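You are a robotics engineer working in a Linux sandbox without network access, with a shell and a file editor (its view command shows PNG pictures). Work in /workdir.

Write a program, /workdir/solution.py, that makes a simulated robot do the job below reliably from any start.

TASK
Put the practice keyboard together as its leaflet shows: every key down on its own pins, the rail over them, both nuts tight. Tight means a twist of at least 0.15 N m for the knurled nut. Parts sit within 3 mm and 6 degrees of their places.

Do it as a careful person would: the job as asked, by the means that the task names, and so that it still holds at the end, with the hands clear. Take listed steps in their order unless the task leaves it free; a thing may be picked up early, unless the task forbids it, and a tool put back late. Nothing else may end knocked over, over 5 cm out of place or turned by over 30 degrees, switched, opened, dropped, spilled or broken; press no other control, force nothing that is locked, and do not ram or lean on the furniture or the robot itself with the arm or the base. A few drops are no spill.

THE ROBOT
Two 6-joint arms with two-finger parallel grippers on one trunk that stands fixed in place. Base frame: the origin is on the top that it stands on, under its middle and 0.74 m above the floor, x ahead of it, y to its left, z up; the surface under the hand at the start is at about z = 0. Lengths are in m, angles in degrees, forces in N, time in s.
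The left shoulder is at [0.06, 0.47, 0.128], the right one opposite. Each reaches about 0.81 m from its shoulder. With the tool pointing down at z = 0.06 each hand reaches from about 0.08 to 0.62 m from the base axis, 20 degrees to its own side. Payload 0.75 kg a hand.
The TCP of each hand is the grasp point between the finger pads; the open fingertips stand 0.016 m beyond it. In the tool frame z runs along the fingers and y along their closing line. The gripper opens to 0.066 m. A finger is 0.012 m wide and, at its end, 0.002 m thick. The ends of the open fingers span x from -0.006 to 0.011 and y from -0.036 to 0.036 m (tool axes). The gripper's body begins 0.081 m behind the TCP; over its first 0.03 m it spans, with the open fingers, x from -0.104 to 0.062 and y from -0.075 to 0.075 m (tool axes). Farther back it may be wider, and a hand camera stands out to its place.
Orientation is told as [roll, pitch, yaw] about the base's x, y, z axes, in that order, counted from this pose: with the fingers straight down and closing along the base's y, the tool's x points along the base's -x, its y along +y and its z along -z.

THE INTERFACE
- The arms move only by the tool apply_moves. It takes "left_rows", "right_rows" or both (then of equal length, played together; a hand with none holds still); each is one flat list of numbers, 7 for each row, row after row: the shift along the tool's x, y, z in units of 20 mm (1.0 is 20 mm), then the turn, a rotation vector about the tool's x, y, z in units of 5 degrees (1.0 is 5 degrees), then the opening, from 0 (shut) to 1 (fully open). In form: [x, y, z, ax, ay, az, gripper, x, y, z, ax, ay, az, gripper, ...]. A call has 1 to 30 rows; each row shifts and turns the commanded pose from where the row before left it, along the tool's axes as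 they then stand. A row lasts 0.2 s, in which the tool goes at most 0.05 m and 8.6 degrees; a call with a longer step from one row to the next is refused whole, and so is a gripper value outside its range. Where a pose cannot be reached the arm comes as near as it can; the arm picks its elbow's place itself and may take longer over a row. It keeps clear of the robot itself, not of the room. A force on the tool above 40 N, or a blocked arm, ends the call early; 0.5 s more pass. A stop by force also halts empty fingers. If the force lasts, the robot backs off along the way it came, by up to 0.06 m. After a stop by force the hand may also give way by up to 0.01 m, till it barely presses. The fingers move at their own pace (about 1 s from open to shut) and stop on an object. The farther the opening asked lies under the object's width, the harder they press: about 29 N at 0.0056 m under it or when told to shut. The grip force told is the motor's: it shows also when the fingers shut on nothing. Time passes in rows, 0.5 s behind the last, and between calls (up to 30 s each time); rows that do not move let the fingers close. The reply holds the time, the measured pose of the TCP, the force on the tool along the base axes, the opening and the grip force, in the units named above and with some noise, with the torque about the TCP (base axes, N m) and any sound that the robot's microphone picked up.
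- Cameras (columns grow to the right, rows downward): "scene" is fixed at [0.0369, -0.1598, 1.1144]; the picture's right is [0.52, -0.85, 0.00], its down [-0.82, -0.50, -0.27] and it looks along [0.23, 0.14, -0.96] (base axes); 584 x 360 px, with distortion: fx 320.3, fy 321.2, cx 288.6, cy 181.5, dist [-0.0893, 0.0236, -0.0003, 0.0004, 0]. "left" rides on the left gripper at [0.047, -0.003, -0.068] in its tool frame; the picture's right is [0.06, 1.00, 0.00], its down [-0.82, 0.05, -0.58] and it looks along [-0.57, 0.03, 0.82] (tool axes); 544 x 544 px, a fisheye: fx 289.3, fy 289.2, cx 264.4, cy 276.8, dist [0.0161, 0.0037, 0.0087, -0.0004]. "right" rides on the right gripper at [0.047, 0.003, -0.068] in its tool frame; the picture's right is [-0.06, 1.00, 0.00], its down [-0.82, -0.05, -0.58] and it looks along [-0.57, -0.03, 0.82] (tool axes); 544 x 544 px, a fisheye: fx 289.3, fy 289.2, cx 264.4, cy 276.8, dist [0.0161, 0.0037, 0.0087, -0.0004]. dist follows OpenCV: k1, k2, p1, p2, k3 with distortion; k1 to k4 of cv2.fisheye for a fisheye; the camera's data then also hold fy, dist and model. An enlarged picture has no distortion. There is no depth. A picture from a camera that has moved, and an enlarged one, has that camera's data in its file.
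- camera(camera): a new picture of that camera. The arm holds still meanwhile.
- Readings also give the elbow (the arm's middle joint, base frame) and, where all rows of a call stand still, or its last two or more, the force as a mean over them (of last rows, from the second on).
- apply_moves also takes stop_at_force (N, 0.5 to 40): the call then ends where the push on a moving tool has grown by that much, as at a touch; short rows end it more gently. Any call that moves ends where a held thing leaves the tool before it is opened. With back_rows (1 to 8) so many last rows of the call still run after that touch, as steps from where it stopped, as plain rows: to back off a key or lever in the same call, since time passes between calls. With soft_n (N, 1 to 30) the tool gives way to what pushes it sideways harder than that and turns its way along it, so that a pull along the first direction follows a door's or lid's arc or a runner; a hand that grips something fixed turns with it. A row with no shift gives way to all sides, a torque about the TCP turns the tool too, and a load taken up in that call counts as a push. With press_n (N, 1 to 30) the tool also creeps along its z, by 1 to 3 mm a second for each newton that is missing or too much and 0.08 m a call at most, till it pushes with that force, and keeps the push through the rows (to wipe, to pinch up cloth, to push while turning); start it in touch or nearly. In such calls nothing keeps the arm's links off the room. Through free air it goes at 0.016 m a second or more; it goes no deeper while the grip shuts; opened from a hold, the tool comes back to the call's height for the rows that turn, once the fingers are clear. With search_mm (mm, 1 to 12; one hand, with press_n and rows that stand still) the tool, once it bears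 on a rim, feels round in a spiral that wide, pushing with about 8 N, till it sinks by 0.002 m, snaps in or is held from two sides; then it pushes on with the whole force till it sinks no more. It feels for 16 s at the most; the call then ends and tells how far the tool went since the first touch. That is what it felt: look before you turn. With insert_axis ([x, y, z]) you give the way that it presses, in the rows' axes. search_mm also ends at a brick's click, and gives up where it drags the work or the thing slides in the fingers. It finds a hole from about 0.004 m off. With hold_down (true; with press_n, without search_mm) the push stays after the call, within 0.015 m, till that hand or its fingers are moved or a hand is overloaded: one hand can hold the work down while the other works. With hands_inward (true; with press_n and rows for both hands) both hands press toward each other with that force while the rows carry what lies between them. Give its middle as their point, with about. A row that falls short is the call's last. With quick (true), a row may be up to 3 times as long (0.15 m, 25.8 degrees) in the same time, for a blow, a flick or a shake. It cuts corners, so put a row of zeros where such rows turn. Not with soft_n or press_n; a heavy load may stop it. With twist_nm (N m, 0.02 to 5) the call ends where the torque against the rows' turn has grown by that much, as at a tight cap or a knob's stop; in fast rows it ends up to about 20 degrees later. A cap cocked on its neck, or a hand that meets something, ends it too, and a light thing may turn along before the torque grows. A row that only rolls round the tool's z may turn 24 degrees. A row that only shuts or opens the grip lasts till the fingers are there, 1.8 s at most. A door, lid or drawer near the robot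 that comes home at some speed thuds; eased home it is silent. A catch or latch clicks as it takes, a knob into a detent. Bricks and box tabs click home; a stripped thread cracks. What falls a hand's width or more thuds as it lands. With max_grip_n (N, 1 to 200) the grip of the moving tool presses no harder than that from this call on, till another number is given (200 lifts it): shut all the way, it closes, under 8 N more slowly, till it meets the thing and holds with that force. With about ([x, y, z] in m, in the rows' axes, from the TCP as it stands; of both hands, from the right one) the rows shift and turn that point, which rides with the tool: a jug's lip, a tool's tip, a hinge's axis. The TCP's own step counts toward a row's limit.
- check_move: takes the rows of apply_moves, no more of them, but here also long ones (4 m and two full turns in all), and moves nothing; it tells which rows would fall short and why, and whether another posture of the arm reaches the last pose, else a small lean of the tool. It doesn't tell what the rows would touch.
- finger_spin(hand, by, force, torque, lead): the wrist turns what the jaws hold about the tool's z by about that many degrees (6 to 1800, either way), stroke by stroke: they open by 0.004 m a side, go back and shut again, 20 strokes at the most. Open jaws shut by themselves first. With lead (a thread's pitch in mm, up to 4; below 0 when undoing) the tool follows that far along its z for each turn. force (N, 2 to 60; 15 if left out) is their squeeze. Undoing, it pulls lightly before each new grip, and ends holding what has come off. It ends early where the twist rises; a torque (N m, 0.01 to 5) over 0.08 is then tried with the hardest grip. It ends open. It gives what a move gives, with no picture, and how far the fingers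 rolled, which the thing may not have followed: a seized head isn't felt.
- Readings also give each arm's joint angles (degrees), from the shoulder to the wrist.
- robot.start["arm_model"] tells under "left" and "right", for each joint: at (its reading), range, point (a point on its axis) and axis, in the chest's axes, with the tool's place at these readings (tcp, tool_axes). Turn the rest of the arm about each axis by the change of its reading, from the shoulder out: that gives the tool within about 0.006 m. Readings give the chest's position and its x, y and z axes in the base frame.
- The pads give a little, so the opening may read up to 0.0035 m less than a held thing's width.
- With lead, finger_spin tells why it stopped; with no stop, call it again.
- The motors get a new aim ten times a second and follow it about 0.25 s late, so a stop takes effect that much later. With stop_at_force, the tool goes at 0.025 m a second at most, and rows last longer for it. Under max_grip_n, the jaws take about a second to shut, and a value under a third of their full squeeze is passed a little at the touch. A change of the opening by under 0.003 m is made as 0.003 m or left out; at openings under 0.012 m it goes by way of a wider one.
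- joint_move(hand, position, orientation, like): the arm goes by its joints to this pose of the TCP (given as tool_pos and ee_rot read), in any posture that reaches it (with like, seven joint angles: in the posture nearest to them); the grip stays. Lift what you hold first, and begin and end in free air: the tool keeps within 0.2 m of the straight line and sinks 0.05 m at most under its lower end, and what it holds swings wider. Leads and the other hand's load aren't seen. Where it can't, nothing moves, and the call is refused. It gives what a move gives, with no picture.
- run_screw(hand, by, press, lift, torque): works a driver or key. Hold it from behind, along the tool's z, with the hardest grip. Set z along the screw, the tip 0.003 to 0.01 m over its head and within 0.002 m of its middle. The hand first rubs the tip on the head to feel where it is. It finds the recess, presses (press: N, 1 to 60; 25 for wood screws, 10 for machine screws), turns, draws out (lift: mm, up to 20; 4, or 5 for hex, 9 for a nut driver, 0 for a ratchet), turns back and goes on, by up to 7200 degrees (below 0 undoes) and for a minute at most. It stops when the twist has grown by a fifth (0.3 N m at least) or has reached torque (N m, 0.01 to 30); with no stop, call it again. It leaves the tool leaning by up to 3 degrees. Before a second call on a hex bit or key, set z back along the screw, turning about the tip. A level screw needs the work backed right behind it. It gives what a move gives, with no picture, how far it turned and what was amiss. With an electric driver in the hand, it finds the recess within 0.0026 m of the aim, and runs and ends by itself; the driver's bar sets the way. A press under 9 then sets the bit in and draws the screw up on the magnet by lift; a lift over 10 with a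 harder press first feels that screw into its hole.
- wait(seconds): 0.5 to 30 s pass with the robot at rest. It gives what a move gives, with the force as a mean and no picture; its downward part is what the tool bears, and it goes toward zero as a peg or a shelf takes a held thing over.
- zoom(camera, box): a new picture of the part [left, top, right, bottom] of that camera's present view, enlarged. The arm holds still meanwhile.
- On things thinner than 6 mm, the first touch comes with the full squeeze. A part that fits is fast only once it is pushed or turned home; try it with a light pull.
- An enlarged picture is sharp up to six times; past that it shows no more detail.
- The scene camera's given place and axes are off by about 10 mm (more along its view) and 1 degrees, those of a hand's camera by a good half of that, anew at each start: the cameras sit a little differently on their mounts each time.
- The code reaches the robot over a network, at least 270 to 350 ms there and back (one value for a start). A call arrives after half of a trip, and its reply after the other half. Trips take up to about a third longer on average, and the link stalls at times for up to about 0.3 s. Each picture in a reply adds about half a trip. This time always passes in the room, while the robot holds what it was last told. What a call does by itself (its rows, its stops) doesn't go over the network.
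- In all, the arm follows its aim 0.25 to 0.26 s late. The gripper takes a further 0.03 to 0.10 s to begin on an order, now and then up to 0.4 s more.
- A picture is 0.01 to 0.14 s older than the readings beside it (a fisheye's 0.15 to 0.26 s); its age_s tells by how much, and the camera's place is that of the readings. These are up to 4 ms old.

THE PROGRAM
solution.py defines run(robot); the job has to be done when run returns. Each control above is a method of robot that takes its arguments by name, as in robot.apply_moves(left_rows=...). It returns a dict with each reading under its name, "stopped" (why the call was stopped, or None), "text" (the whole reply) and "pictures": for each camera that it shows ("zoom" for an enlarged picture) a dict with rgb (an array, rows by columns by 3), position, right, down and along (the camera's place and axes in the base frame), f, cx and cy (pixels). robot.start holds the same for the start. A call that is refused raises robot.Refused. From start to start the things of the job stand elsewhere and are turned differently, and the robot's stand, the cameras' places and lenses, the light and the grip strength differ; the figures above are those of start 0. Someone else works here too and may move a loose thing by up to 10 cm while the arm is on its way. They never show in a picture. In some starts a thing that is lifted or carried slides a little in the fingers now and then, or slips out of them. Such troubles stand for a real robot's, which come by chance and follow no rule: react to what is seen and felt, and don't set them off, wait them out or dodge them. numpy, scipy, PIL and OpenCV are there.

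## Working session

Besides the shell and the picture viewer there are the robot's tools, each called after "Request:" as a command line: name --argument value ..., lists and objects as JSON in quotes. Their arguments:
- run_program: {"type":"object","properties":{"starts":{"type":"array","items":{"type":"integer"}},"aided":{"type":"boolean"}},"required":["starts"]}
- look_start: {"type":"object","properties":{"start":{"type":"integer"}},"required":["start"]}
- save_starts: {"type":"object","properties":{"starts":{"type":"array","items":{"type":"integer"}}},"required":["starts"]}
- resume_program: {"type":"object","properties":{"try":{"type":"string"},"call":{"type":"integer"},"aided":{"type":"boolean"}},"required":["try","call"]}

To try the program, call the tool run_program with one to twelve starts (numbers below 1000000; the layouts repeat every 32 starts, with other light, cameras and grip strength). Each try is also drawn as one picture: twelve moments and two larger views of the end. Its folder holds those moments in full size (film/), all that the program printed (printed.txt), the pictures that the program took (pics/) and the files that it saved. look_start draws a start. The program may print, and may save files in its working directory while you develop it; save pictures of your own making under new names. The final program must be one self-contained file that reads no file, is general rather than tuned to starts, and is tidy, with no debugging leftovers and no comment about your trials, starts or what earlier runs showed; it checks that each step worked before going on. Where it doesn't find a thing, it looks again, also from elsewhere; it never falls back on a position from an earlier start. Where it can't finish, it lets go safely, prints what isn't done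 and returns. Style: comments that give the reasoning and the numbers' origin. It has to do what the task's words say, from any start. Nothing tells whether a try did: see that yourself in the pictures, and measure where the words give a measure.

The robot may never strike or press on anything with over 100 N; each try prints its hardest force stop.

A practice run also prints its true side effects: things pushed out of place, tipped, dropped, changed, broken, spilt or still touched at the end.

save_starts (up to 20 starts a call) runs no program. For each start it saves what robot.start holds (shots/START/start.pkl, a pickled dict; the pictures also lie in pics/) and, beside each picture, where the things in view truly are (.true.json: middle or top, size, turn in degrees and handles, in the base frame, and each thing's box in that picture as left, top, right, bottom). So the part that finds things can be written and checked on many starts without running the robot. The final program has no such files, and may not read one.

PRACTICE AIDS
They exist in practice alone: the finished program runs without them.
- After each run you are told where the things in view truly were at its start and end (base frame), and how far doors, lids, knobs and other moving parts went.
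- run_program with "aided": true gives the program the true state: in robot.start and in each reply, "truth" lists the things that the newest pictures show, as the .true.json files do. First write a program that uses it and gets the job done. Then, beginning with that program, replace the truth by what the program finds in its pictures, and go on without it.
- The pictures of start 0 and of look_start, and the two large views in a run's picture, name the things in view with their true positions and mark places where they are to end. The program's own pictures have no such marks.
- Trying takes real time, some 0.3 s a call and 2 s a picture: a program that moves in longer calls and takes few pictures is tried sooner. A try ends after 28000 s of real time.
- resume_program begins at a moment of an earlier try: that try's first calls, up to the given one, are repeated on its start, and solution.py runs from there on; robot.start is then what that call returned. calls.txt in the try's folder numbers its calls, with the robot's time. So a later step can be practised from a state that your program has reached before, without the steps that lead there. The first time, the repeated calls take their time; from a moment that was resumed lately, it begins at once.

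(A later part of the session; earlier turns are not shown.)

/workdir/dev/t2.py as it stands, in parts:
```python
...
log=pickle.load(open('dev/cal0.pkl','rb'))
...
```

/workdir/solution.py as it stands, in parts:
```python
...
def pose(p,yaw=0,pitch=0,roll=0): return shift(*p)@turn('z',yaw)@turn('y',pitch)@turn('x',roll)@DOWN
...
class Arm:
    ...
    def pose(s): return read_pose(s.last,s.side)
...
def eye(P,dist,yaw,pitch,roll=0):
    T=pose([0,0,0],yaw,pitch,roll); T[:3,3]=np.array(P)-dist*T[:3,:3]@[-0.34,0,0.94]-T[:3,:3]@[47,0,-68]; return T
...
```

```bash
mkdir -p /workdir/src && cd /workdir/src && cat > 1_geometry.py <<'EOF'
"""Puts the practice keyboard together: 13 keys, the rail, two nuts.

Lengths are in mm and angles in degrees throughout; a pose is a 4x4 matrix.
"""
import cv2
import numpy as np
from scipy.optimize import least_squares, linear_sum_assignment
from scipy.spatial.transform import Rotation

RAD = np.pi / 180


# ---------------------------------------------------------------- poses

def shift(x=0., y=0., z=0.):
    T = np.eye(4)
    T[:3, 3] = x, y, z
    return T


def turn(axis, deg):
    i, j = {'x': (1, 2), 'y': (2, 0), 'z': (0, 1)}[axis]
    T = np.eye(4)
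    T[i, i] = T[j, j] = np.cos(deg * RAD)
    T[j, i] = np.sin(deg * RAD)
    T[i, j] = -T[j, i]
    return T


def inv(T):
    U = np.eye(4)
    U[:3, :3] = T[:3, :3].T
    U[:3, 3] = -T[:3, :3].T @ T[:3, 3]
    return U


def nudge(v):
    """The pose with shift v[:3] and rotation vector v[3:]."""
    T = shift(*v[:3])
    T[:3, :3] = cv2.Rodrigues(np.asarray(v[3:], float) * RAD)[0]
    return T


def gap(A, B):
    """Shift and rotation vector that lead from pose A to pose B, in A's axes."""
    T = inv(A) @ B
    return np.r_[T[:3, 3], Rotation.from_matrix(T[:3, :3]).as_rotvec() / RAD]


def moved(T, points):
    return np.asarray(points, float) @ T[:3, :3].T + T[:3, 3]


def yaw_of(T):
    return np.arctan2(T[1, 0], T[0, 0]) / RAD


def flat(x, y, yaw, z=0.):
    return shift(x, y, z) @ turn('z', yaw)


def tool_pose(place, yaw=0., pitch=0., roll=0.):
    """Tool pose as the robot tells it: all angles zero is fingers straight down."""
    return flat(*place[:2], yaw, place[2]) @ turn('y', pitch) @ turn('x', roll) @ turn('y', 180)


# ---------------------------------------------------------------- kinematics
# Link sizes and joint ranges are those of robot.start["arm_model"]. The joints are
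# waist, shoulder, elbow, forearm roll, wrist pitch and wrist roll.

SIGN = {'left': 1, 'right': -1}
SHOULDER = {side: np.array([60, 470 * s, 128.1]) for side, s in SIGN.items()}
ELBOW_AHEAD, UPPER_ARM, FOREARM, HAND = 59.55, 300., 300., 199.7


def forward(side, q):
    return (shift(*SHOULDER[side]) @ turn('z', q[0]) @ turn('y', q[1]) @ shift(ELBOW_AHEAD, 0, UPPER_ARM)
            @ turn('y', q[2] - 90) @ shift(FOREARM) @ turn('x', q[3]) @ turn('y', q[4]) @ shift(HAND)
            @ turn('x', q[5]) @ turn('y', 90))


def inverse(side, T):
    """Joint angles with elbow up and wrist bent down, or None beyond the arm's length."""
    wrist = T[:3, 3] - HAND * T[:3, 2] - SHOULDER[side]
    far, upper = np.linalg.norm(wrist), np.hypot(ELBOW_AHEAD, UPPER_ARM)
    if far >= upper + FOREARM:
        return None
    lean = np.arctan2(ELBOW_AHEAD, UPPER_ARM) / RAD
    waist = np.arctan2(wrist[1], wrist[0]) / RAD
    shoulder = (np.arctan2(np.hypot(*wrist[:2]), wrist[2])
                - np.arccos((upper**2 + far**2 - FOREARM**2) / (2 * upper * far))) / RAD - lean
    elbow = 180 - np.arccos((upper**2 + FOREARM**2 - far**2) / (2 * upper * FOREARM)) / RAD + lean
    M = inv(turn('z', waist) @ turn('y', shoulder + elbow - 90)) @ T @ turn('y', -90)
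    return np.array([waist, shoulder, elbow, np.arctan2(M[1, 0], -M[2, 0]) / RAD,
                     np.arccos(np.clip(M[0, 0], -1, 1)) / RAD, np.arctan2(M[0, 1], M[0, 2]) / RAD])

EOF
cat > 2_vision.py <<'EOF'

# ---------------------------------------------------------------- models of the parts
# Sizes are measured on the kit. Colours are its usual RGB; only their ratios are used.

COLOUR = dict(table=(205, 135, 78), plate=(175, 110, 70), felt=(85, 135, 80), cloth=(170, 58, 62),
              wood=(245, 220, 150), ivory=(255, 255, 245), ebony=(58, 50, 47), lead=(150, 140, 135),
              steel=(215, 210, 205), hole=(60, 35, 20), unknown=(np.nan,) * 3,
              red=(245, 85, 75), orange=(255, 165, 75), yellow=(255, 235, 90), green=(115, 205, 85),
              teal=(70, 200, 180), blue=(85, 135, 220), purple=(185, 100, 200), pink=(255, 190, 210))
NOTES = ['red', 'orange', 'yellow', 'green', 'teal', 'blue', 'purple', 'pink']


def box(colour, x, y, z):
    return colour, (x, y, z), False


def disc(colour, x, y, radius, z):
    return colour, ((x - radius, x + radius), (y - radius, y + radius), z), True


def about(middle, width):
    return middle - width / 2, middle + width / 2


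class Shape:
    """Boxes and upright discs, with points and directions sampled along their edges."""

    def __init__(self, parts, step=2.5):
        self.colour = np.array([COLOUR[part[0]] for part in parts], float)
        self.box = np.array([part[1] for part in parts], float)
        self.round = np.array([part[2] for part in parts])
        points, tangents = [], []
        for span, is_round in zip(self.box, self.round):
            size = span[:, 1] - span[:, 0]
            levels = span[2][int(size[2] < 2):]     # a thin layer has one outline only
            if is_round:
                a = np.linspace(0, 2 * np.pi, int(5 * size[0] / step) + 4, endpoint=False)
                rim = span[:2].mean(1) + size[0] / 2 * np.c_[np.cos(a), np.sin(a)]
                points += [np.c_[rim, z + 0 * a] for z in levels]
                tangents += [np.c_[-np.sin(a), np.cos(a), 0 * a]] * len(levels)
                continue
            for axis in np.flatnonzero(size >= 3):
                along = np.linspace(*span[axis], max(2, int(size[axis] / step)) + 2)[1:-1]
                lines = [span[0], span[1], levels]
                lines[axis] = along
                points.append(np.stack(np.meshgrid(*lines), -1).reshape(-1, 3))
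                tangents.append(np.tile(np.eye(3)[axis], (len(points[-1]), 1)))
        self.points, self.tangents = np.vstack(points), np.vstack(tangents)

    def cast(self, origin, rays):
        """Depth and colour where the rays first meet the shape. Light comes from above, so sides are darker."""
        with np.errstate(all='ignore'):
            t = (self.box - origin[:, None]).astype(np.float32) / rays[:, None, :, None].astype(np.float32)
            near, far = np.minimum(t[..., 0], t[..., 1]), np.maximum(t[..., 0], t[..., 1])
            enter, leave = near.max(2), far.min(2)
            spans = self.box[self.round]
            centre, radius = spans[:, :2].mean(2) - origin[:2], (spans[:, 0, 1] - spans[:, 0, 0]) / 2
            square = (rays[:, :2]**2).sum(1)[:, None]
            middle = rays[:, :2] @ centre.T / square
            half = np.sqrt(middle**2 - ((centre**2).sum(1) - radius**2) / square)
            enter[:, self.round] = np.maximum(enter[:, self.round], middle - half)
            leave[:, self.round] = np.minimum(leave[:, self.round], middle + half)
            enter = np.where((enter < leave) & (enter > 0), enter, np.inf)
        first = np.arange(len(rays)), enter.argmin(1)
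        shade = np.where(enter[first] > near[first][:, 2], 0.65, 1)
        return enter[first], self.colour[first[1]] * shade[:, None]


# The bed's frame: origin under its middle, x to the player's right, y from the front to the back.
PLATE, STUD_X, STUD_Y, POST_TOP, STUD_TOP = 12., 108., 31.5, 47., 75.
PIN_Y, PIN_TOP, KEY_SEAT = 9.5, 46.3, 24.
HEAD_X = dict(zip(NOTES, -82.25 + 23.5 * np.arange(8)))
PIN_X = dict(zip(NOTES, (-86.95, -58.75, -30.55, -16.79, 10.07, 36.93, 63.79, 82.25)))
SHARP_X = (-72.85, -44.65, -3.36, 23.5, 50.36)
TAIL_WIDTH = dict(zip(NOTES, (13, 13, 13, 12.3, 12.3, 12.3, 12.3, 22.4)))

TABLE = Shape([box('table', (-2000, 2000), (-2000, 2000), (-20, 0))], step=1000)
BED = Shape([box('plate', (-120, 120), (-119, 119), (0, PLATE)),
             box('ivory', (-94, 94), (-117, -104), (PLATE, PLATE + 0.1)),
             box('felt', (-95, 95), (-95, -33), (PLATE, PLATE + 1)),
             box('cloth', (-95, 95), about(PIN_Y, 8), (PLATE, KEY_SEAT)),
             box('felt', (-95, 95), (84.7, 107), (PLATE, PLATE + 10.4))]
            + [box('plate', about(x, 21.5), about(STUD_Y, 25), (PLATE, POST_TOP)) for x in (-STUD_X, STUD_X)]
            + [disc('steel', x, STUD_Y, 3, (POST_TOP, STUD_TOP)) for x in (-STUD_X, STUD_X)]
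            + [box(note, about(HEAD_X[note], 20.6), (-115.7, -105.3), (PLATE, PLATE + 0.2)) for note in NOTES])


def white_key(note):
    """A key's frame lies like the bed's, with its origin at the lower end of the balance hole."""
    x, tail = HEAD_X[note] - PIN_X[note], about(0, TAIL_WIDTH[note])
    return Shape([box('wood', tail, (-62, 99.5), (0, 17.9)), box('wood', about(x, 22.4), (-111.5, -62), (0, 17.9)),
                  box('ivory', tail, (-62, -8), (16.5, 18)), box('ivory', about(x, 22.4), (-111.5, -62), (16.5, 18)),
                  disc(note, x, -94.5, 8, (18, 18.1)), disc('lead', 0, 84.7, 4.5, (18, 18.1)),
                  box('hole', (-2.2, 2.2), (-3, 3), (18, 18.1))])


SHAPES = {note: white_key(note) for note in NOTES}
SHAPES['sharp'] = Shape([box('wood', about(0, 11.5), (-60, 100), (0, 18)),
                         box('ebony', about(0, 10.5), (-60, -10), (18, 28)),
                         disc('lead', 0, 85, 4, (18, 18.1)), box('hole', (-2.2, 2.2), (-3, 3), (18, 18.1))])
SHAPES['rail'] = Shape([box('ebony', (-11, 11), (-120, 120), (0, 12))])
SHAPES['nut'] = Shape([disc('steel', 0, 0, 12.5, (0, 14)), disc('hole', 0, 0, 3.2, (14, 14.1))], step=1.5)


def fingers(opening):
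    """The fingers in the tool's frame, as steps that widen toward the gripper's body."""
    steps = [((-6, 8), 4, (6, 16)), ((-8, 11), 9, (-6, 6)), ((-10, 14), 14, (-18, -6)),
             ((-12, 18), 20, (-32, -18)), ((-14, 22), 24, (-46, -32)), ((-16, 28), 60, (-80, -46))]
    return Shape([box('unknown', x, sorted((s * opening / 2, s * (opening / 2 + thick))), z)
                  for x, thick, z in steps for s in (-1, 1)]
                 + [box('unknown', (-104, 30), (-75, 75), (-111, -75))], step=20)


# ---------------------------------------------------------------- pictures

class View:
    """A fisheye or enlarged picture with the camera's pose, and the fingers that stand in its way."""

    def __init__(self, picture, pose, tool, opening):
        self.rgb = np.asarray(picture['rgb'], np.float32)
        self.size = np.array(self.rgb.shape[1::-1])
        self.focal = np.array([picture['f'], picture.get('fy', picture['f'])])
        self.centre = np.array([picture['cx'], picture['cy']])
        self.fisheye = picture['dist'] if picture.get('model') == 'fisheye' else None
        self.pose, self.tool, self.fingers = pose, tool, fingers(opening)

    def bend(self, angle):
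        return angle * np.polyval(np.r_[self.fisheye[::-1], 1], angle**2)

    def project(self, points):
        X = moved(inv(self.pose), points)
        if self.fisheye is None:
            return self.centre + self.focal * X[..., :2] / np.maximum(X[..., 2:], 1e-3)
        r = np.linalg.norm(X[..., :2], axis=-1, keepdims=True) + 1e-9
        return self.centre + self.focal * X[..., :2] / r * self.bend(np.minimum(np.arctan2(r, X[..., 2:]), 1.6))

    def rays(self, pixels):
        m = (pixels - self.centre) / self.focal
        r = np.linalg.norm(m, axis=1, keepdims=True) + 1e-9
        angles = np.linspace(0, 1.6, 400)
        angle = np.arctan(r) if self.fisheye is None else np.interp(r, self.bend(angles), angles)
        return np.c_[m / r * np.sin(angle), np.cos(angle)] @ self.pose[:3, :3].T

    def inside(self, pixels, margin=4):
        ok = ((pixels >= margin) & (pixels <= self.size - 1 - margin)).all(-1)
        # The fisheye's corners are black beyond a circle of 300 pixels.
        return ok if self.fisheye is None else ok & (np.linalg.norm(pixels - self.centre, axis=-1) < 300 - margin)

    def at(self, pixels):
        pixels = pixels.astype(np.float32)
        return cv2.remap(self.rgb, pixels[..., 0], pixels[..., 1], cv2.INTER_LINEAR, borderMode=cv2.BORDER_REPLICATE)

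    def expect(self, scene, pixels):
        """Depth and colour that a list of (shape, pose) would give at these pixels."""
        rays = self.rays(pixels)
        depth, colour = np.full(len(rays), np.inf), np.full((len(rays), 3), np.nan)
        for shape, T in scene + [(self.fingers, self.tool)]:
            d, c = shape.cast(moved(inv(T), self.pose[:3, 3]), rays @ T[:3, :3])
            nearer = d < depth
            depth[nearer], colour[nearer] = d[nearer], c[nearer]
        return depth, colour


def contrast(a, b):
    """Relative colour step from b to a. Brightness counts for a third only, as shadows change it."""
    step = 2 * (a - b) / (a + b + 20)
    return step - 0.65 * step.mean(-1, keepdims=True)


def find_edges(view, shape, T, others, reach):
    """For each visible edge point, the four best colour steps within reach across the edge."""
    points = moved(T, shape.points)
    pixels = view.project(points)
    index = np.flatnonzero(view.inside(pixels))
    points, pixels = points[index], pixels[index]
    distance = np.linalg.norm(points - view.pose[:3, 3], axis=1)
    scale = view.focal[0] / distance
    tangent = view.project(points + shape.tangents[index] @ T[:3, :3].T) - pixels
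    length = np.linalg.norm(tangent, axis=1)
    tangent /= length[:, None] + 1e-9
    normal = tangent[:, ::-1] * [1, -1]
    scene = [(shape, T), (TABLE, np.eye(4))] + others
    wanted = contrast(view.expect(scene, pixels + 1.5 * normal)[1], view.expect(scene, pixels - 1.5 * normal)[1])
    strength = np.linalg.norm(wanted, axis=1)
    usable = (view.expect(scene, pixels)[0] > distance - 0.8) & (strength > 0.15) & (length > 0.3 * scale)
    if usable.sum() < 8:
        return None
    index, pixels, tangent, normal, wanted, strength, scale = (
        a[usable] for a in (index, pixels, tangent, normal, wanted, strength, scale))

    span = int(np.clip(reach * np.median(scale), 3, 60))
    across = np.arange(-span - 3, span + 3.01, 0.5)
    line = pixels[:, None] + across[:, None] * normal[:, None]
    profile = sum(view.at(line + k * tangent[:, None]) for k in (-1.5, -0.5, 0.5, 1.5)) / 4
    seen = contrast(profile[:, 11:-1], profile[:, 1:-11])
    alike = (seen * wanted[:, None]).sum(2) / strength[:, None]
    cosine = alike / (np.linalg.norm(seen, axis=2) + 0.02)
    score = np.clip(1.5 * alike / strength[:, None], 0, 1) * np.clip((cosine - 0.5) / 0.35, 0, 1)
    # The edge lies where the slope peaks; a parabola through three samples places it between them.
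    slope = np.linalg.norm(profile[:, 7:-3] - profile[:, 3:-7], axis=2)
    a, b, c = slope[:, :-2], slope[:, 1:-1], slope[:, 2:]
    score *= (b >= a) & (b > c) & view.inside(line[:, 6:-6], 2)
    offset = across[6:-6] + 0.25 * np.clip((a - c) / np.minimum(a - 2 * b + c, -1e-6), -1, 1)
    best = np.argsort(-score * np.exp(-0.3 * (offset / span)**2), axis=1)[:, :4]
    return (shape.points[index], pixels, normal, scale,
            np.take_along_axis(offset, best, 1), np.take_along_axis(score, best, 1))


def fit(view, shape, guess, spread, others=(), reaches=(8, 3, 1.2)):
    """Lays a shape's edges on the picture's, starting from a guess with six standard deviations.

    Returns the pose, the share of the edges that were found, and the pose's information matrix.
    """
    T, prior = guess, np.diag(1 / np.square(spread, dtype=float))
    for reach in reaches:
        edges = find_edges(view, shape, T, list(others), reach)
        if edges is None:
            return guess, 0., prior
        points, pixels, normal, scale, offset, score = edges

        def across(U):
            return ((view.project(moved(U, points)) - pixels) * normal).sum(1)

        for blur in np.geomspace(reach / 2, reach / 5, 6):
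            now = across(T)
            J = np.stack([(across(T @ nudge(d)) - now) / 0.02 for d in 0.02 * np.eye(6)], 1)
            sigma = np.hypot(blur * scale, 0.6)
            miss = offset - now[:, None]
            vote = score * np.exp(-0.5 * (miss / sigma[:, None])**2)
            found = vote.sum(1)
            # Neighbouring points share their errors, so six of them count as one.
            weight = found / (found + 0.15) / sigma**2 / 6
            information = prior + J.T @ (J * weight[:, None])
            pull = J.T @ (weight * (vote * miss).sum(1) / (found + 1e-9)) - prior @ gap(guess, T)
            T = T @ nudge(np.linalg.solve(information, pull))
    return T, np.mean(found > 0.3), information

EOF
cat > 3_arm.py <<'EOF'

# ---------------------------------------------------------------- one arm

# The cameras' places on the grippers as the robot gives them.
MOUNT = {'left': nudge([47, -2.74, -68.1, -28.09, -26.46, 83.63]),
         'right': nudge([47, 2.74, -68.1, -26.88, -28.54, 90.21])}
WIDE = 66.


class Arm:
    """Moves one arm and takes its pictures, with the errors of its joints and camera taken out."""

    def __init__(self, robot, side):
        self.robot, self.side = robot, side
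        self.errors = np.zeros(15)      # six joint offsets, the camera's mount, the arm's base
        self.opening = WIDE
        # How far each joint trails its command when it moves down (first row) or up.
        self.lag = np.array([[-0.1, -1.0, -0.1, -0.2, -0.4, -0.25], [0.1, 0.2, 0.5, 0.2, 0.1, 0.25]])
        self.note(robot.start)
        self.command = self.q
        # The place given with a picture differs from the readings by a fixed shift.
        self.picture_shift = (1000 * np.array(robot.start['pictures'][side]['position'])
                              - (forward(side, self.q) @ MOUNT[side])[:3, 3])

    def note(self, reply):
        self.reply = reply
        roll, pitch, yaw = reply[self.side + '_ee_rot']
        self.q = inverse(self.side, tool_pose(1000 * np.array(reply[self.side + '_tool_pos']), yaw, pitch, roll))
        self.width = 1000 * reply[self.side + '_opening']

    def true_tool(self, q, errors):
        return shift(*errors[12:]) @ forward(self.side, q + errors[:6])

    def true_camera(self, q, errors):
        return self.true_tool(q, errors) @ MOUNT[self.side] @ nudge(errors[6:12])

    @property
    def tool(self):
        return self.true_tool(self.q, self.errors)

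    def joints_for(self, T):
        q = inverse(self.side, shift(*-self.errors[12:]) @ T)
        return None if q is None else q - self.errors[:6]

    def play(self, commands, **options):
        """Runs one row for each set of joint angles. False if the robot stopped early."""
        for first in range(0, len(commands), 30):
            rows = []
            for q in commands[first:first + 30]:
                step = gap(forward(self.side, self.command), forward(self.side, q))
                rows += [*(step[:3] / 20).tolist(), *(step[3:] / 5).tolist(), self.opening / WIDE]
                self.command = q
            self.note(self.robot.apply_moves(**{self.side + '_rows': rows}, **options))
            if self.reply['stopped']:
                self.command = self.q
                return False
        return True

    def follow(self, path, **options):
        """Goes through a list of joint angles, each joint's command leading by its lag."""
        every, commands, last = np.arange(6), [], self.q
        lead = self.command - self.q
        for q in path:
            lead = np.where(abs(q - last) > 0.03, self.lag[(q > last).astype(int), every], lead)
            commands.append(q + lead)
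            before, last = last, q
        start = self.q
        done = self.play(commands, **options)
        up = last > before
        went = (abs(last - before) > 0.03) & ((self.q - start) * np.sign(last - before) > 0.3) & done
        self.lag[up[went].astype(int), every[went]] += 0.6 * (self.command - self.q - lead)[went]
        return done

    def line(self, T, pace=30.):
        """Joint angles along a straight way to T; the turn is that of the joints, so it stays in their range."""
        start, goal = self.tool, self.joints_for(T)
        count = int(max(np.linalg.norm(T[:3, 3] - start[:3, 3]) / pace, abs(goal - self.q).max() / 5)) + 1
        path = []
        for share in np.arange(1, count + 1) / count:
            U = self.true_tool(self.q + share * (goal - self.q), self.errors)
            U[:3, 3] = start[:3, 3] + share * (T[:3, 3] - start[:3, 3])
            path.append(self.joints_for(U))
        return path

    def go(self, T, pace=30., **options):
        return self.follow(self.line(T, pace), **options)

    def grip(self, opening, **options):
        self.opening = opening
        self.play([self.command], **options)

    def view(self, picture, opening=None):
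        """The joints creep after a move, so their angles are taken from the picture's own place."""
        given = shift(*(1000 * np.array(picture['position']) - self.picture_shift))
        given[:3, :3] = Rotation.from_matrix(np.c_[picture['right'], picture['down'], picture['along']]).as_matrix()
        q = inverse(self.side, given @ inv(MOUNT[self.side]))
        view = View(picture, self.true_camera(q, self.errors), self.true_tool(q, self.errors), self.width)
        view.arm, view.q = self, q
        return view

    def look(self):
        return self.view(self.robot.camera(camera=self.side)['pictures'][self.side])

EOF
cat > ../dev/mk.sh <<'EOF'
#!/bin/bash
# usage: dev/mk.sh part-files... < extra
cd /workdir
( for f in "$@"; do cat src/$f*.py; done; cat ) > solution.py
EOF
cd ..; dev/mk.sh 1 2 3 <<'EOF'
import pickle
np.set_printoptions(precision=2,suppress=True,linewidth=200)
def run(robot):
    A={s:Arm(robot,s) for s in SIGN}; log=[]
    def shot(a,tag):
        r=robot.camera(camera=a.side); p=r['pictures'][a.side]; v=a.view(p)
        log.append(dict(tag=tag,side=a.side,q=v.q,pic=p,width=a.width,truth=r.get('truth'),other=A['left' if a.side=='right' else 'right'].q))
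    def park(a): a.go(tool_pose([280,470*SIGN[a.side],230]))
    for a in A.values(): park(a)
    for s,a in A.items():
        k=SIGN[s]
        for i,y in enumerate((560,330,100)):
            for x,pitch in ((270,12),(380,0),(400,-28))[::1-2*(i%2)]:
                ok=a.go(tool_pose([x,k*y,230],0,pitch))
                if not ok: print(s,x,y,a.reply['stopped'])
                shot(a,'survey')
        park(a)
    pickle.dump((log,robot.start.get('truth')),open('log.pkl','wb'))
EOF
```

```text
(no output)
```

Request:
run_program --starts '[2,6,11,15,28,29]' --aided true

```text
start 2: the program ran to its end; ended at 60 s after 40 calls; force stops 0; side effects: none; picture: runs/009_start2/film.png
truly, at the start (base frame, m): key bed middle [0.317, -0.204, 0.038], turned -89.0 degrees; red dot key middle [0.314, -0.487, 0.009], turned -86.0 degrees; sharp key middle [0.339, -0.007, 0.014], turned -92.0 degrees; orange dot key middle [0.423, 0.245, 0.009], turned -112.0 degrees; sharp key middle [0.321, -0.415, 0.014], turned -84.0 degrees; yellow dot key middle [0.253, 0.089, 0.009], turned -86.0 degrees; green dot key middle [0.342, -0.645, 0.009], turned -91.0 degrees; sharp key middle [0.387, -0.697, 0.014], turned -83.0 degrees; teal dot key middle [0.317, -0.048, 0.009], turned -93.0 degrees; sharp key middle [0.461, 0.114, 0.014], turned -99.0 degrees; blue dot key middle [0.282, -0.372, 0.009], turned -90.0 degrees; sharp key middle [0.323, -0.533, 0.014], turned -93.0 degrees; purple dot key middle [0.256, -0.588, 0.009], turned -84.0 degrees; pink dot key middle [0.302, 0.034, 0.009], turned -91.0 degrees; key stop rail middle [0.571, 0.038, 0.006], turned 11.0 degrees; knurled nut middle [0.471, -0.554, 0.007], turned -155.0 degrees
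truly, at the end (base frame, m): key bed middle [0.317, -0.204, 0.038], turned -89.0 degrees; red dot key middle [0.314, -0.487, 0.009], turned -86.0 degrees; sharp key middle [0.339, -0.007, 0.014], turned -92.0 degrees; orange dot key middle [0.423, 0.245, 0.009], turned -112.0 degrees; sharp key middle [0.321, -0.415, 0.014], turned -84.0 degrees; yellow dot key middle [0.253, 0.089, 0.009], turned -86.0 degrees; green dot key middle [0.342, -0.645, 0.009], turned -91.0 degrees; sharp key middle [0.387, -0.697, 0.014], turned -83.0 degrees; teal dot key middle [0.317, -0.048, 0.009], turned -93.0 degrees; sharp key middle [0.461, 0.114, 0.014], turned -99.0 degrees; blue dot key middle [0.282, -0.372, 0.009], turned -90.0 degrees; sharp key middle [0.323, -0.533, 0.014], turned -93.0 degrees; purple dot key middle [0.256, -0.588, 0.009], turned -84.0 degrees; pink dot key middle [0.302, 0.034, 0.009], turned -91.0 degrees; key stop rail middle [0.571, 0.038, 0.006], turned 11.0 degrees; knurled nut middle [0.471, -0.554, 0.007], turned -155.0 degrees

start 6: the program ran to its end; ended at 61 s after 40 calls; force stops 0; side effects: none; picture: runs/009_start6/film.png
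truly, at the start (base frame, m): key bed middle [0.302, -0.147, 0.038], turned -86.0 degrees; red dot key middle [0.272, -0.398, 0.009], turned -93.0 degrees; sharp key middle [0.266, 0.109, 0.014], turned -91.0 degrees; orange dot key middle [0.148, 0.296, 0.009], turned -50.0 degrees; sharp key middle [0.327, -0.358, 0.014], turned -90.0 degrees; yellow dot key middle [0.311, 0.19, 0.009], turned -92.0 degrees; green dot key middle [0.32, -0.54, 0.009], turned -90.0 degrees; sharp key middle [0.326, -0.595, 0.014], turned -86.0 degrees; teal dot key middle [0.31, 0.046, 0.009], turned 91.0 degrees; sharp key middle [0.373, 0.281, 0.014], turned -71.0 degrees; blue dot key middle [0.277, -0.304, 0.009], turned -89.0 degrees; sharp key middle [0.318, -0.437, 0.014], turned -89.0 degrees; purple dot key middle [0.291, -0.494, 0.009], turned -89.0 degrees; pink dot key middle [0.308, 0.147, 0.009], turned -90.0 degrees; key stop rail middle [0.557, 0.262, 0.006], turned -80.0 degrees; knurled nut middle [0.465, -0.178, 0.007], turned -65.0 degrees
truly, at the end (base frame, m): key bed middle [0.302, -0.147, 0.038], turned -86.0 degrees; red dot key middle [0.272, -0.398, 0.009], turned -93.0 degrees; sharp key middle [0.266, 0.109, 0.014], turned -91.0 degrees; orange dot key middle [0.148, 0.296, 0.009], turned -50.0 degrees; sharp key middle [0.327, -0.358, 0.014], turned -90.0 degrees; yellow dot key middle [0.311, 0.19, 0.009], turned -92.0 degrees; green dot key middle [0.32, -0.54, 0.009], turned -90.0 degrees; sharp key middle [0.326, -0.595, 0.014], turned -86.0 degrees; teal dot key middle [0.31, 0.046, 0.009], turned 91.0 degrees; sharp key middle [0.373, 0.281, 0.014], turned -71.0 degrees; blue dot key middle [0.277, -0.304, 0.009], turned -89.0 degrees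; sharp key middle [0.318, -0.437, 0.014], turned -89.0 degrees; purple dot key middle [0.291, -0.494, 0.009], turned -89.0 degrees; pink dot key middle [0.308, 0.147, 0.009], turned -90.0 degrees; key stop rail middle [0.557, 0.262, 0.006], turned -80.0 degrees; knurled nut middle [0.465, -0.178, 0.007], turned -65.0 degrees

start 11: the program ran to its end; ended at 59 s after 40 calls; force stops 0; side effects: none; picture: runs/009_start11/film.png
truly, at the start (base frame, m): key bed middle [0.3, -0.233, 0.038], turned -3.0 degrees; red dot key middle [0.305, -0.488, 0.009], turned -86.0 degrees; sharp key middle [0.331, -0.01, 0.014], turned -92.0 degrees; orange dot key middle [0.292, 0.196, 0.009], turned 84.0 degrees; sharp key middle [0.345, -0.442, 0.014], turned -90.0 degrees; yellow dot key middle [0.3, 0.083, 0.009], turned -90.0 degrees; green dot key middle [0.254, -0.638, 0.009], turned -89.0 degrees; sharp key middle [0.378, -0.688, 0.014], turned -102.0 degrees; teal dot key middle [0.299, -0.053, 0.009], turned -88.0 degrees; sharp key middle [0.454, 0.143, 0.014], turned -92.0 degrees; blue dot key middle [0.324, -0.404, 0.009], turned -93.0 degrees; sharp key middle [0.328, -0.534, 0.014], turned -88.0 degrees; purple dot key middle [0.264, -0.578, 0.009], turned -94.0 degrees; pink dot key middle [0.281, 0.033, 0.009], turned 93.0 degrees; key stop rail middle [0.467, -0.031, 0.006], turned -90.0 degrees; knurled nut middle [0.478, -0.555, 0.007], turned -73.0 degrees
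truly, at the end (base frame, m): key bed middle [0.3, -0.233, 0.038], turned -3.0 degrees; red dot key middle [0.305, -0.488, 0.009], turned -86.0 degrees; sharp key middle [0.331, -0.01, 0.014], turned -92.0 degrees; orange dot key middle [0.292, 0.196, 0.009], turned 84.0 degrees; sharp key middle [0.345, -0.442, 0.014], turned -90.0 degrees; yellow dot key middle [0.3, 0.083, 0.009], turned -90.0 degrees; green dot key middle [0.254, -0.638, 0.009], turned -89.0 degrees; sharp key middle [0.378, -0.688, 0.014], turned -102.0 degrees; teal dot key middle [0.299, -0.053, 0.009], turned -88.0 degrees; sharp key middle [0.454, 0.143, 0.014], turned -92.0 degrees; blue dot key middle [0.324, -0.404, 0.009], turned -93.0 degrees; sharp key middle [0.328, -0.534, 0.014], turned -88.0 degrees; purple dot key middle [0.264, -0.578, 0.009], turned -94.0 degrees; pink dot key middle [0.281, 0.033, 0.009], turned 93.0 degrees; key stop rail middle [0.467, -0.031, 0.006], turned -90.0 degrees; knurled nut middle [0.478, -0.555, 0.007], turned -73.0 degrees

start 15: the program ran to its end; ended at 59 s after 40 calls; force stops 0; side effects: none; picture: runs/009_start15/film.png
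truly, at the start (base frame, m): key bed middle [0.252, -0.223, 0.038], turned 81.0 degrees; red dot key middle [0.305, -0.481, 0.009], turned -88.0 degrees; sharp key middle [0.275, 0.103, 0.014], turned -88.0 degrees; orange dot key middle [0.263, 0.163, 0.009], turned -92.0 degrees; sharp key middle [0.334, -0.435, 0.014], turned 97.0 degrees; yellow dot key middle [0.529, 0.167, 0.009], turned 160.0 degrees; green dot key middle [0.244, -0.666, 0.009], turned 81.0 degrees; sharp key middle [0.585, -0.533, 0.014], turned -25.0 degrees; teal dot key middle [0.283, -0.057, 0.009], turned -89.0 degrees; sharp key middle [0.227, 0.22, 0.014], turned -102.0 degrees; blue dot key middle [0.32, -0.393, 0.009], turned -90.0 degrees; sharp key middle [0.305, -0.53, 0.014], turned -84.0 degrees; purple dot key middle [0.305, -0.577, 0.009], turned -89.0 degrees; pink dot key middle [0.288, 0.008, 0.009], turned -101.0 degrees; key stop rail middle [0.424, -0.217, 0.006], turned -88.0 degrees; knurled nut middle [0.399, -0.653, 0.007], turned 75.0 degrees
truly, at the end (base frame, m): key bed middle [0.252, -0.223, 0.038], turned 81.0 degrees; red dot key middle [0.305, -0.481, 0.009], turned -88.0 degrees; sharp key middle [0.275, 0.103, 0.014], turned -88.0 degrees; orange dot key middle [0.263, 0.163, 0.009], turned -92.0 degrees; sharp key middle [0.334, -0.435, 0.014], turned 97.0 degrees; yellow dot key middle [0.529, 0.167, 0.009], turned 160.0 degrees; green dot key middle [0.244, -0.666, 0.009], turned 81.0 degrees; sharp key middle [0.585, -0.533, 0.014], turned -25.0 degrees; teal dot key middle [0.283, -0.057, 0.009], turned -89.0 degrees; sharp key middle [0.227, 0.22, 0.014], turned -102.0 degrees; blue dot key middle [0.32, -0.393, 0.009], turned -90.0 degrees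; sharp key middle [0.305, -0.53, 0.014], turned -84.0 degrees; purple dot key middle [0.305, -0.577, 0.009], turned -89.0 degrees; pink dot key middle [0.288, 0.008, 0.009], turned -101.0 degrees; key stop rail middle [0.424, -0.217, 0.006], turned -88.0 degrees; knurled nut middle [0.399, -0.653, 0.007], turned 75.0 degrees

start 28: the program ran to its end; ended at 59 s after 40 calls; force stops 0; side effects: none; picture: runs/009_start28/film.png
truly, at the start (base frame, m): key bed middle [0.323, -0.017, 0.038], turned -8.0 degrees; red dot key middle [0.272, -0.3, 0.009], turned -82.0 degrees; sharp key middle [0.336, 0.202, 0.014], turned -87.0 degrees; orange dot key middle [0.402, 0.455, 0.009], turned -98.0 degrees; sharp key middle [0.285, -0.245, 0.014], turned 86.0 degrees; yellow dot key middle [0.215, 0.3, 0.009], turned -90.0 degrees; green dot key middle [0.332, -0.435, 0.009], turned -92.0 degrees; sharp key middle [0.322, -0.476, 0.014], turned -88.0 degrees; teal dot key middle [0.306, 0.15, 0.009], turned -88.0 degrees; sharp key middle [0.333, 0.377, 0.014], turned -86.0 degrees; blue dot key middle [0.329, -0.195, 0.009], turned -95.0 degrees; sharp key middle [0.583, -0.354, 0.014], turned -174.0 degrees; purple dot key middle [0.288, -0.373, 0.009], turned -99.0 degrees; pink dot key middle [0.233, 0.248, 0.009], turned -95.0 degrees; key stop rail middle [0.468, 0.257, 0.006], turned -95.0 degrees; knurled nut middle [0.418, -0.253, 0.007], turned 28.0 degrees
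truly, at the end (base frame, m): key bed middle [0.323, -0.017, 0.038], turned -8.0 degrees; red dot key middle [0.272, -0.3, 0.009], turned -82.0 degrees; sharp key middle [0.336, 0.202, 0.014], turned -87.0 degrees; orange dot key middle [0.402, 0.455, 0.009], turned -98.0 degrees; sharp key middle [0.285, -0.245, 0.014], turned 86.0 degrees; yellow dot key middle [0.215, 0.3, 0.009], turned -90.0 degrees; green dot key middle [0.332, -0.435, 0.009], turned -92.0 degrees; sharp key middle [0.322, -0.476, 0.014], turned -88.0 degrees; teal dot key middle [0.306, 0.15, 0.009], turned -88.0 degrees; sharp key middle [0.333, 0.377, 0.014], turned -86.0 degrees; blue dot key middle [0.329, -0.195, 0.009], turned -95.0 degrees; sharp key middle [0.583, -0.354, 0.014], turned -174.0 degrees; purple dot key middle [0.288, -0.373, 0.009], turned -99.0 degrees; pink dot key middle [0.233, 0.248, 0.009], turned -95.0 degrees; key stop rail middle [0.468, 0.257, 0.006], turned -95.0 degrees; knurled nut middle [0.418, -0.253, 0.007], turned 28.0 degrees

start 29: the program ran to its end; ended at 59 s after 40 calls; force stops 0; side effects: none; picture: runs/009_start29/film.png
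truly, at the start (base frame, m): key bed middle [0.247, -0.041, 0.038], turned 89.0 degrees; red dot key middle [0.22, -0.237, 0.009], turned -88.0 degrees; sharp key middle [0.35, 0.198, 0.014], turned -89.0 degrees; orange dot key middle [0.331, 0.433, 0.009], turned -116.0 degrees; sharp key middle [0.577, -0.378, 0.014], turned 72.0 degrees; yellow dot key middle [0.468, -0.015, 0.009], turned 1.0 degrees; green dot key middle [0.309, -0.445, 0.009], turned 91.0 degrees; sharp key middle [0.342, -0.487, 0.014], turned -87.0 degrees; teal dot key middle [0.318, 0.145, 0.009], turned -83.0 degrees; sharp key middle [0.279, 0.336, 0.014], turned -79.0 degrees; blue dot key middle [0.339, -0.192, 0.009], turned -90.0 degrees; sharp key middle [0.221, -0.322, 0.014], turned -80.0 degrees; purple dot key middle [0.294, -0.386, 0.009], turned -80.0 degrees; pink dot key middle [0.302, 0.252, 0.009], turned -95.0 degrees; key stop rail middle [0.482, 0.226, 0.006], turned -87.0 degrees; knurled nut middle [0.415, -0.118, 0.007], turned -21.0 degrees
truly, at the end (base frame, m): key bed middle [0.247, -0.041, 0.038], turned 89.0 degrees; red dot key middle [0.22, -0.237, 0.009], turned -88.0 degrees; sharp key middle [0.35, 0.198, 0.014], turned -89.0 degrees; orange dot key middle [0.331, 0.433, 0.009], turned -116.0 degrees; sharp key middle [0.577, -0.378, 0.014], turned 72.0 degrees; yellow dot key middle [0.468, -0.015, 0.009], turned 1.0 degrees; green dot key middle [0.309, -0.445, 0.009], turned 91.0 degrees; sharp key middle [0.342, -0.487, 0.014], turned -87.0 degrees; teal dot key middle [0.318, 0.145, 0.009], turned -83.0 degrees; sharp key middle [0.279, 0.336, 0.014], turned -79.0 degrees; blue dot key middle [0.339, -0.192, 0.009], turned -90.0 degrees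; sharp key middle [0.221, -0.322, 0.014], turned -80.0 degrees; purple dot key middle [0.294, -0.386, 0.009], turned -80.0 degrees; pink dot key middle [0.302, 0.252, 0.009], turned -95.0 degrees; key stop rail middle [0.482, 0.226, 0.006], turned -87.0 degrees; knurled nut middle [0.415, -0.118, 0.007], turned -21.0 degrees
```

```bash
cd /workdir; cat > dev/lib.py <<'EOF'
import glob,pickle,numpy as np,cv2,sys,json,time
def load(*parts):
    g=sys._getframe(1).f_globals
    for p in parts:
        f=glob.glob(f'/workdir/src/{p}*.py')[0]; exec(compile(open(f).read(),f,'exec'),g)
np.set_printoptions(precision=2,suppress=True,linewidth=200)
def tile(ims,cols,out='/workdir/pics/m.png',scale=1):
    ims=[np.clip(i,0,255).astype(np.uint8) for i in ims]; ims=[i if i.ndim==3 else np.dstack([i]*3) for i in ims]
    H=max(i.shape[0] for i in ims); W=max(i.shape[1] for i in ims)
    ims=[cv2.copyMakeBorder(i,0,H-i.shape[0],0,W-i.shape[1],0) for i in ims]
    while len(ims)%cols: ims.append(np.zeros_like(ims[0]))
    im=np.vstack([np.hstack(ims[i:i+cols]) for i in range(0,len(ims),cols)])
    cv2.imwrite(out,cv2.resize(im[...,::-1],None,fx=scale,fy=scale,interpolation=cv2.INTER_AREA if scale<1 else cv2.INTER_CUBIC))
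class Fake:
    def __init__(s,n): s.start=pickle.load(open(f'/workdir/shots/{n%32}/start.pkl','rb'))
EOF
cat > dev/s1.py <<'EOF'
from lib import *
load(1,2,3)
log,truth=pickle.load(open('/workdir/runs/009_start11/log.pkl','rb'))
A={s:Arm(Fake(11),s) for s in SIGN}
ims=[]
for l in log:
    v=A[l['side']].view(l['pic']); im=v.rgb.copy()
    u=np.stack(np.meshgrid(np.arange(0,544,4),np.arange(0,544,4)),-1).reshape(-1,2)
    d,c=v.expect([],u)
    for p in u[np.isfinite(d)]: im[p[1],p[0]]=(255,255,0)
    ims.append(im)
tile(ims,6,scale=0.6)
EOF
cd dev; python3 s1.py
```

```text
(no output)
```

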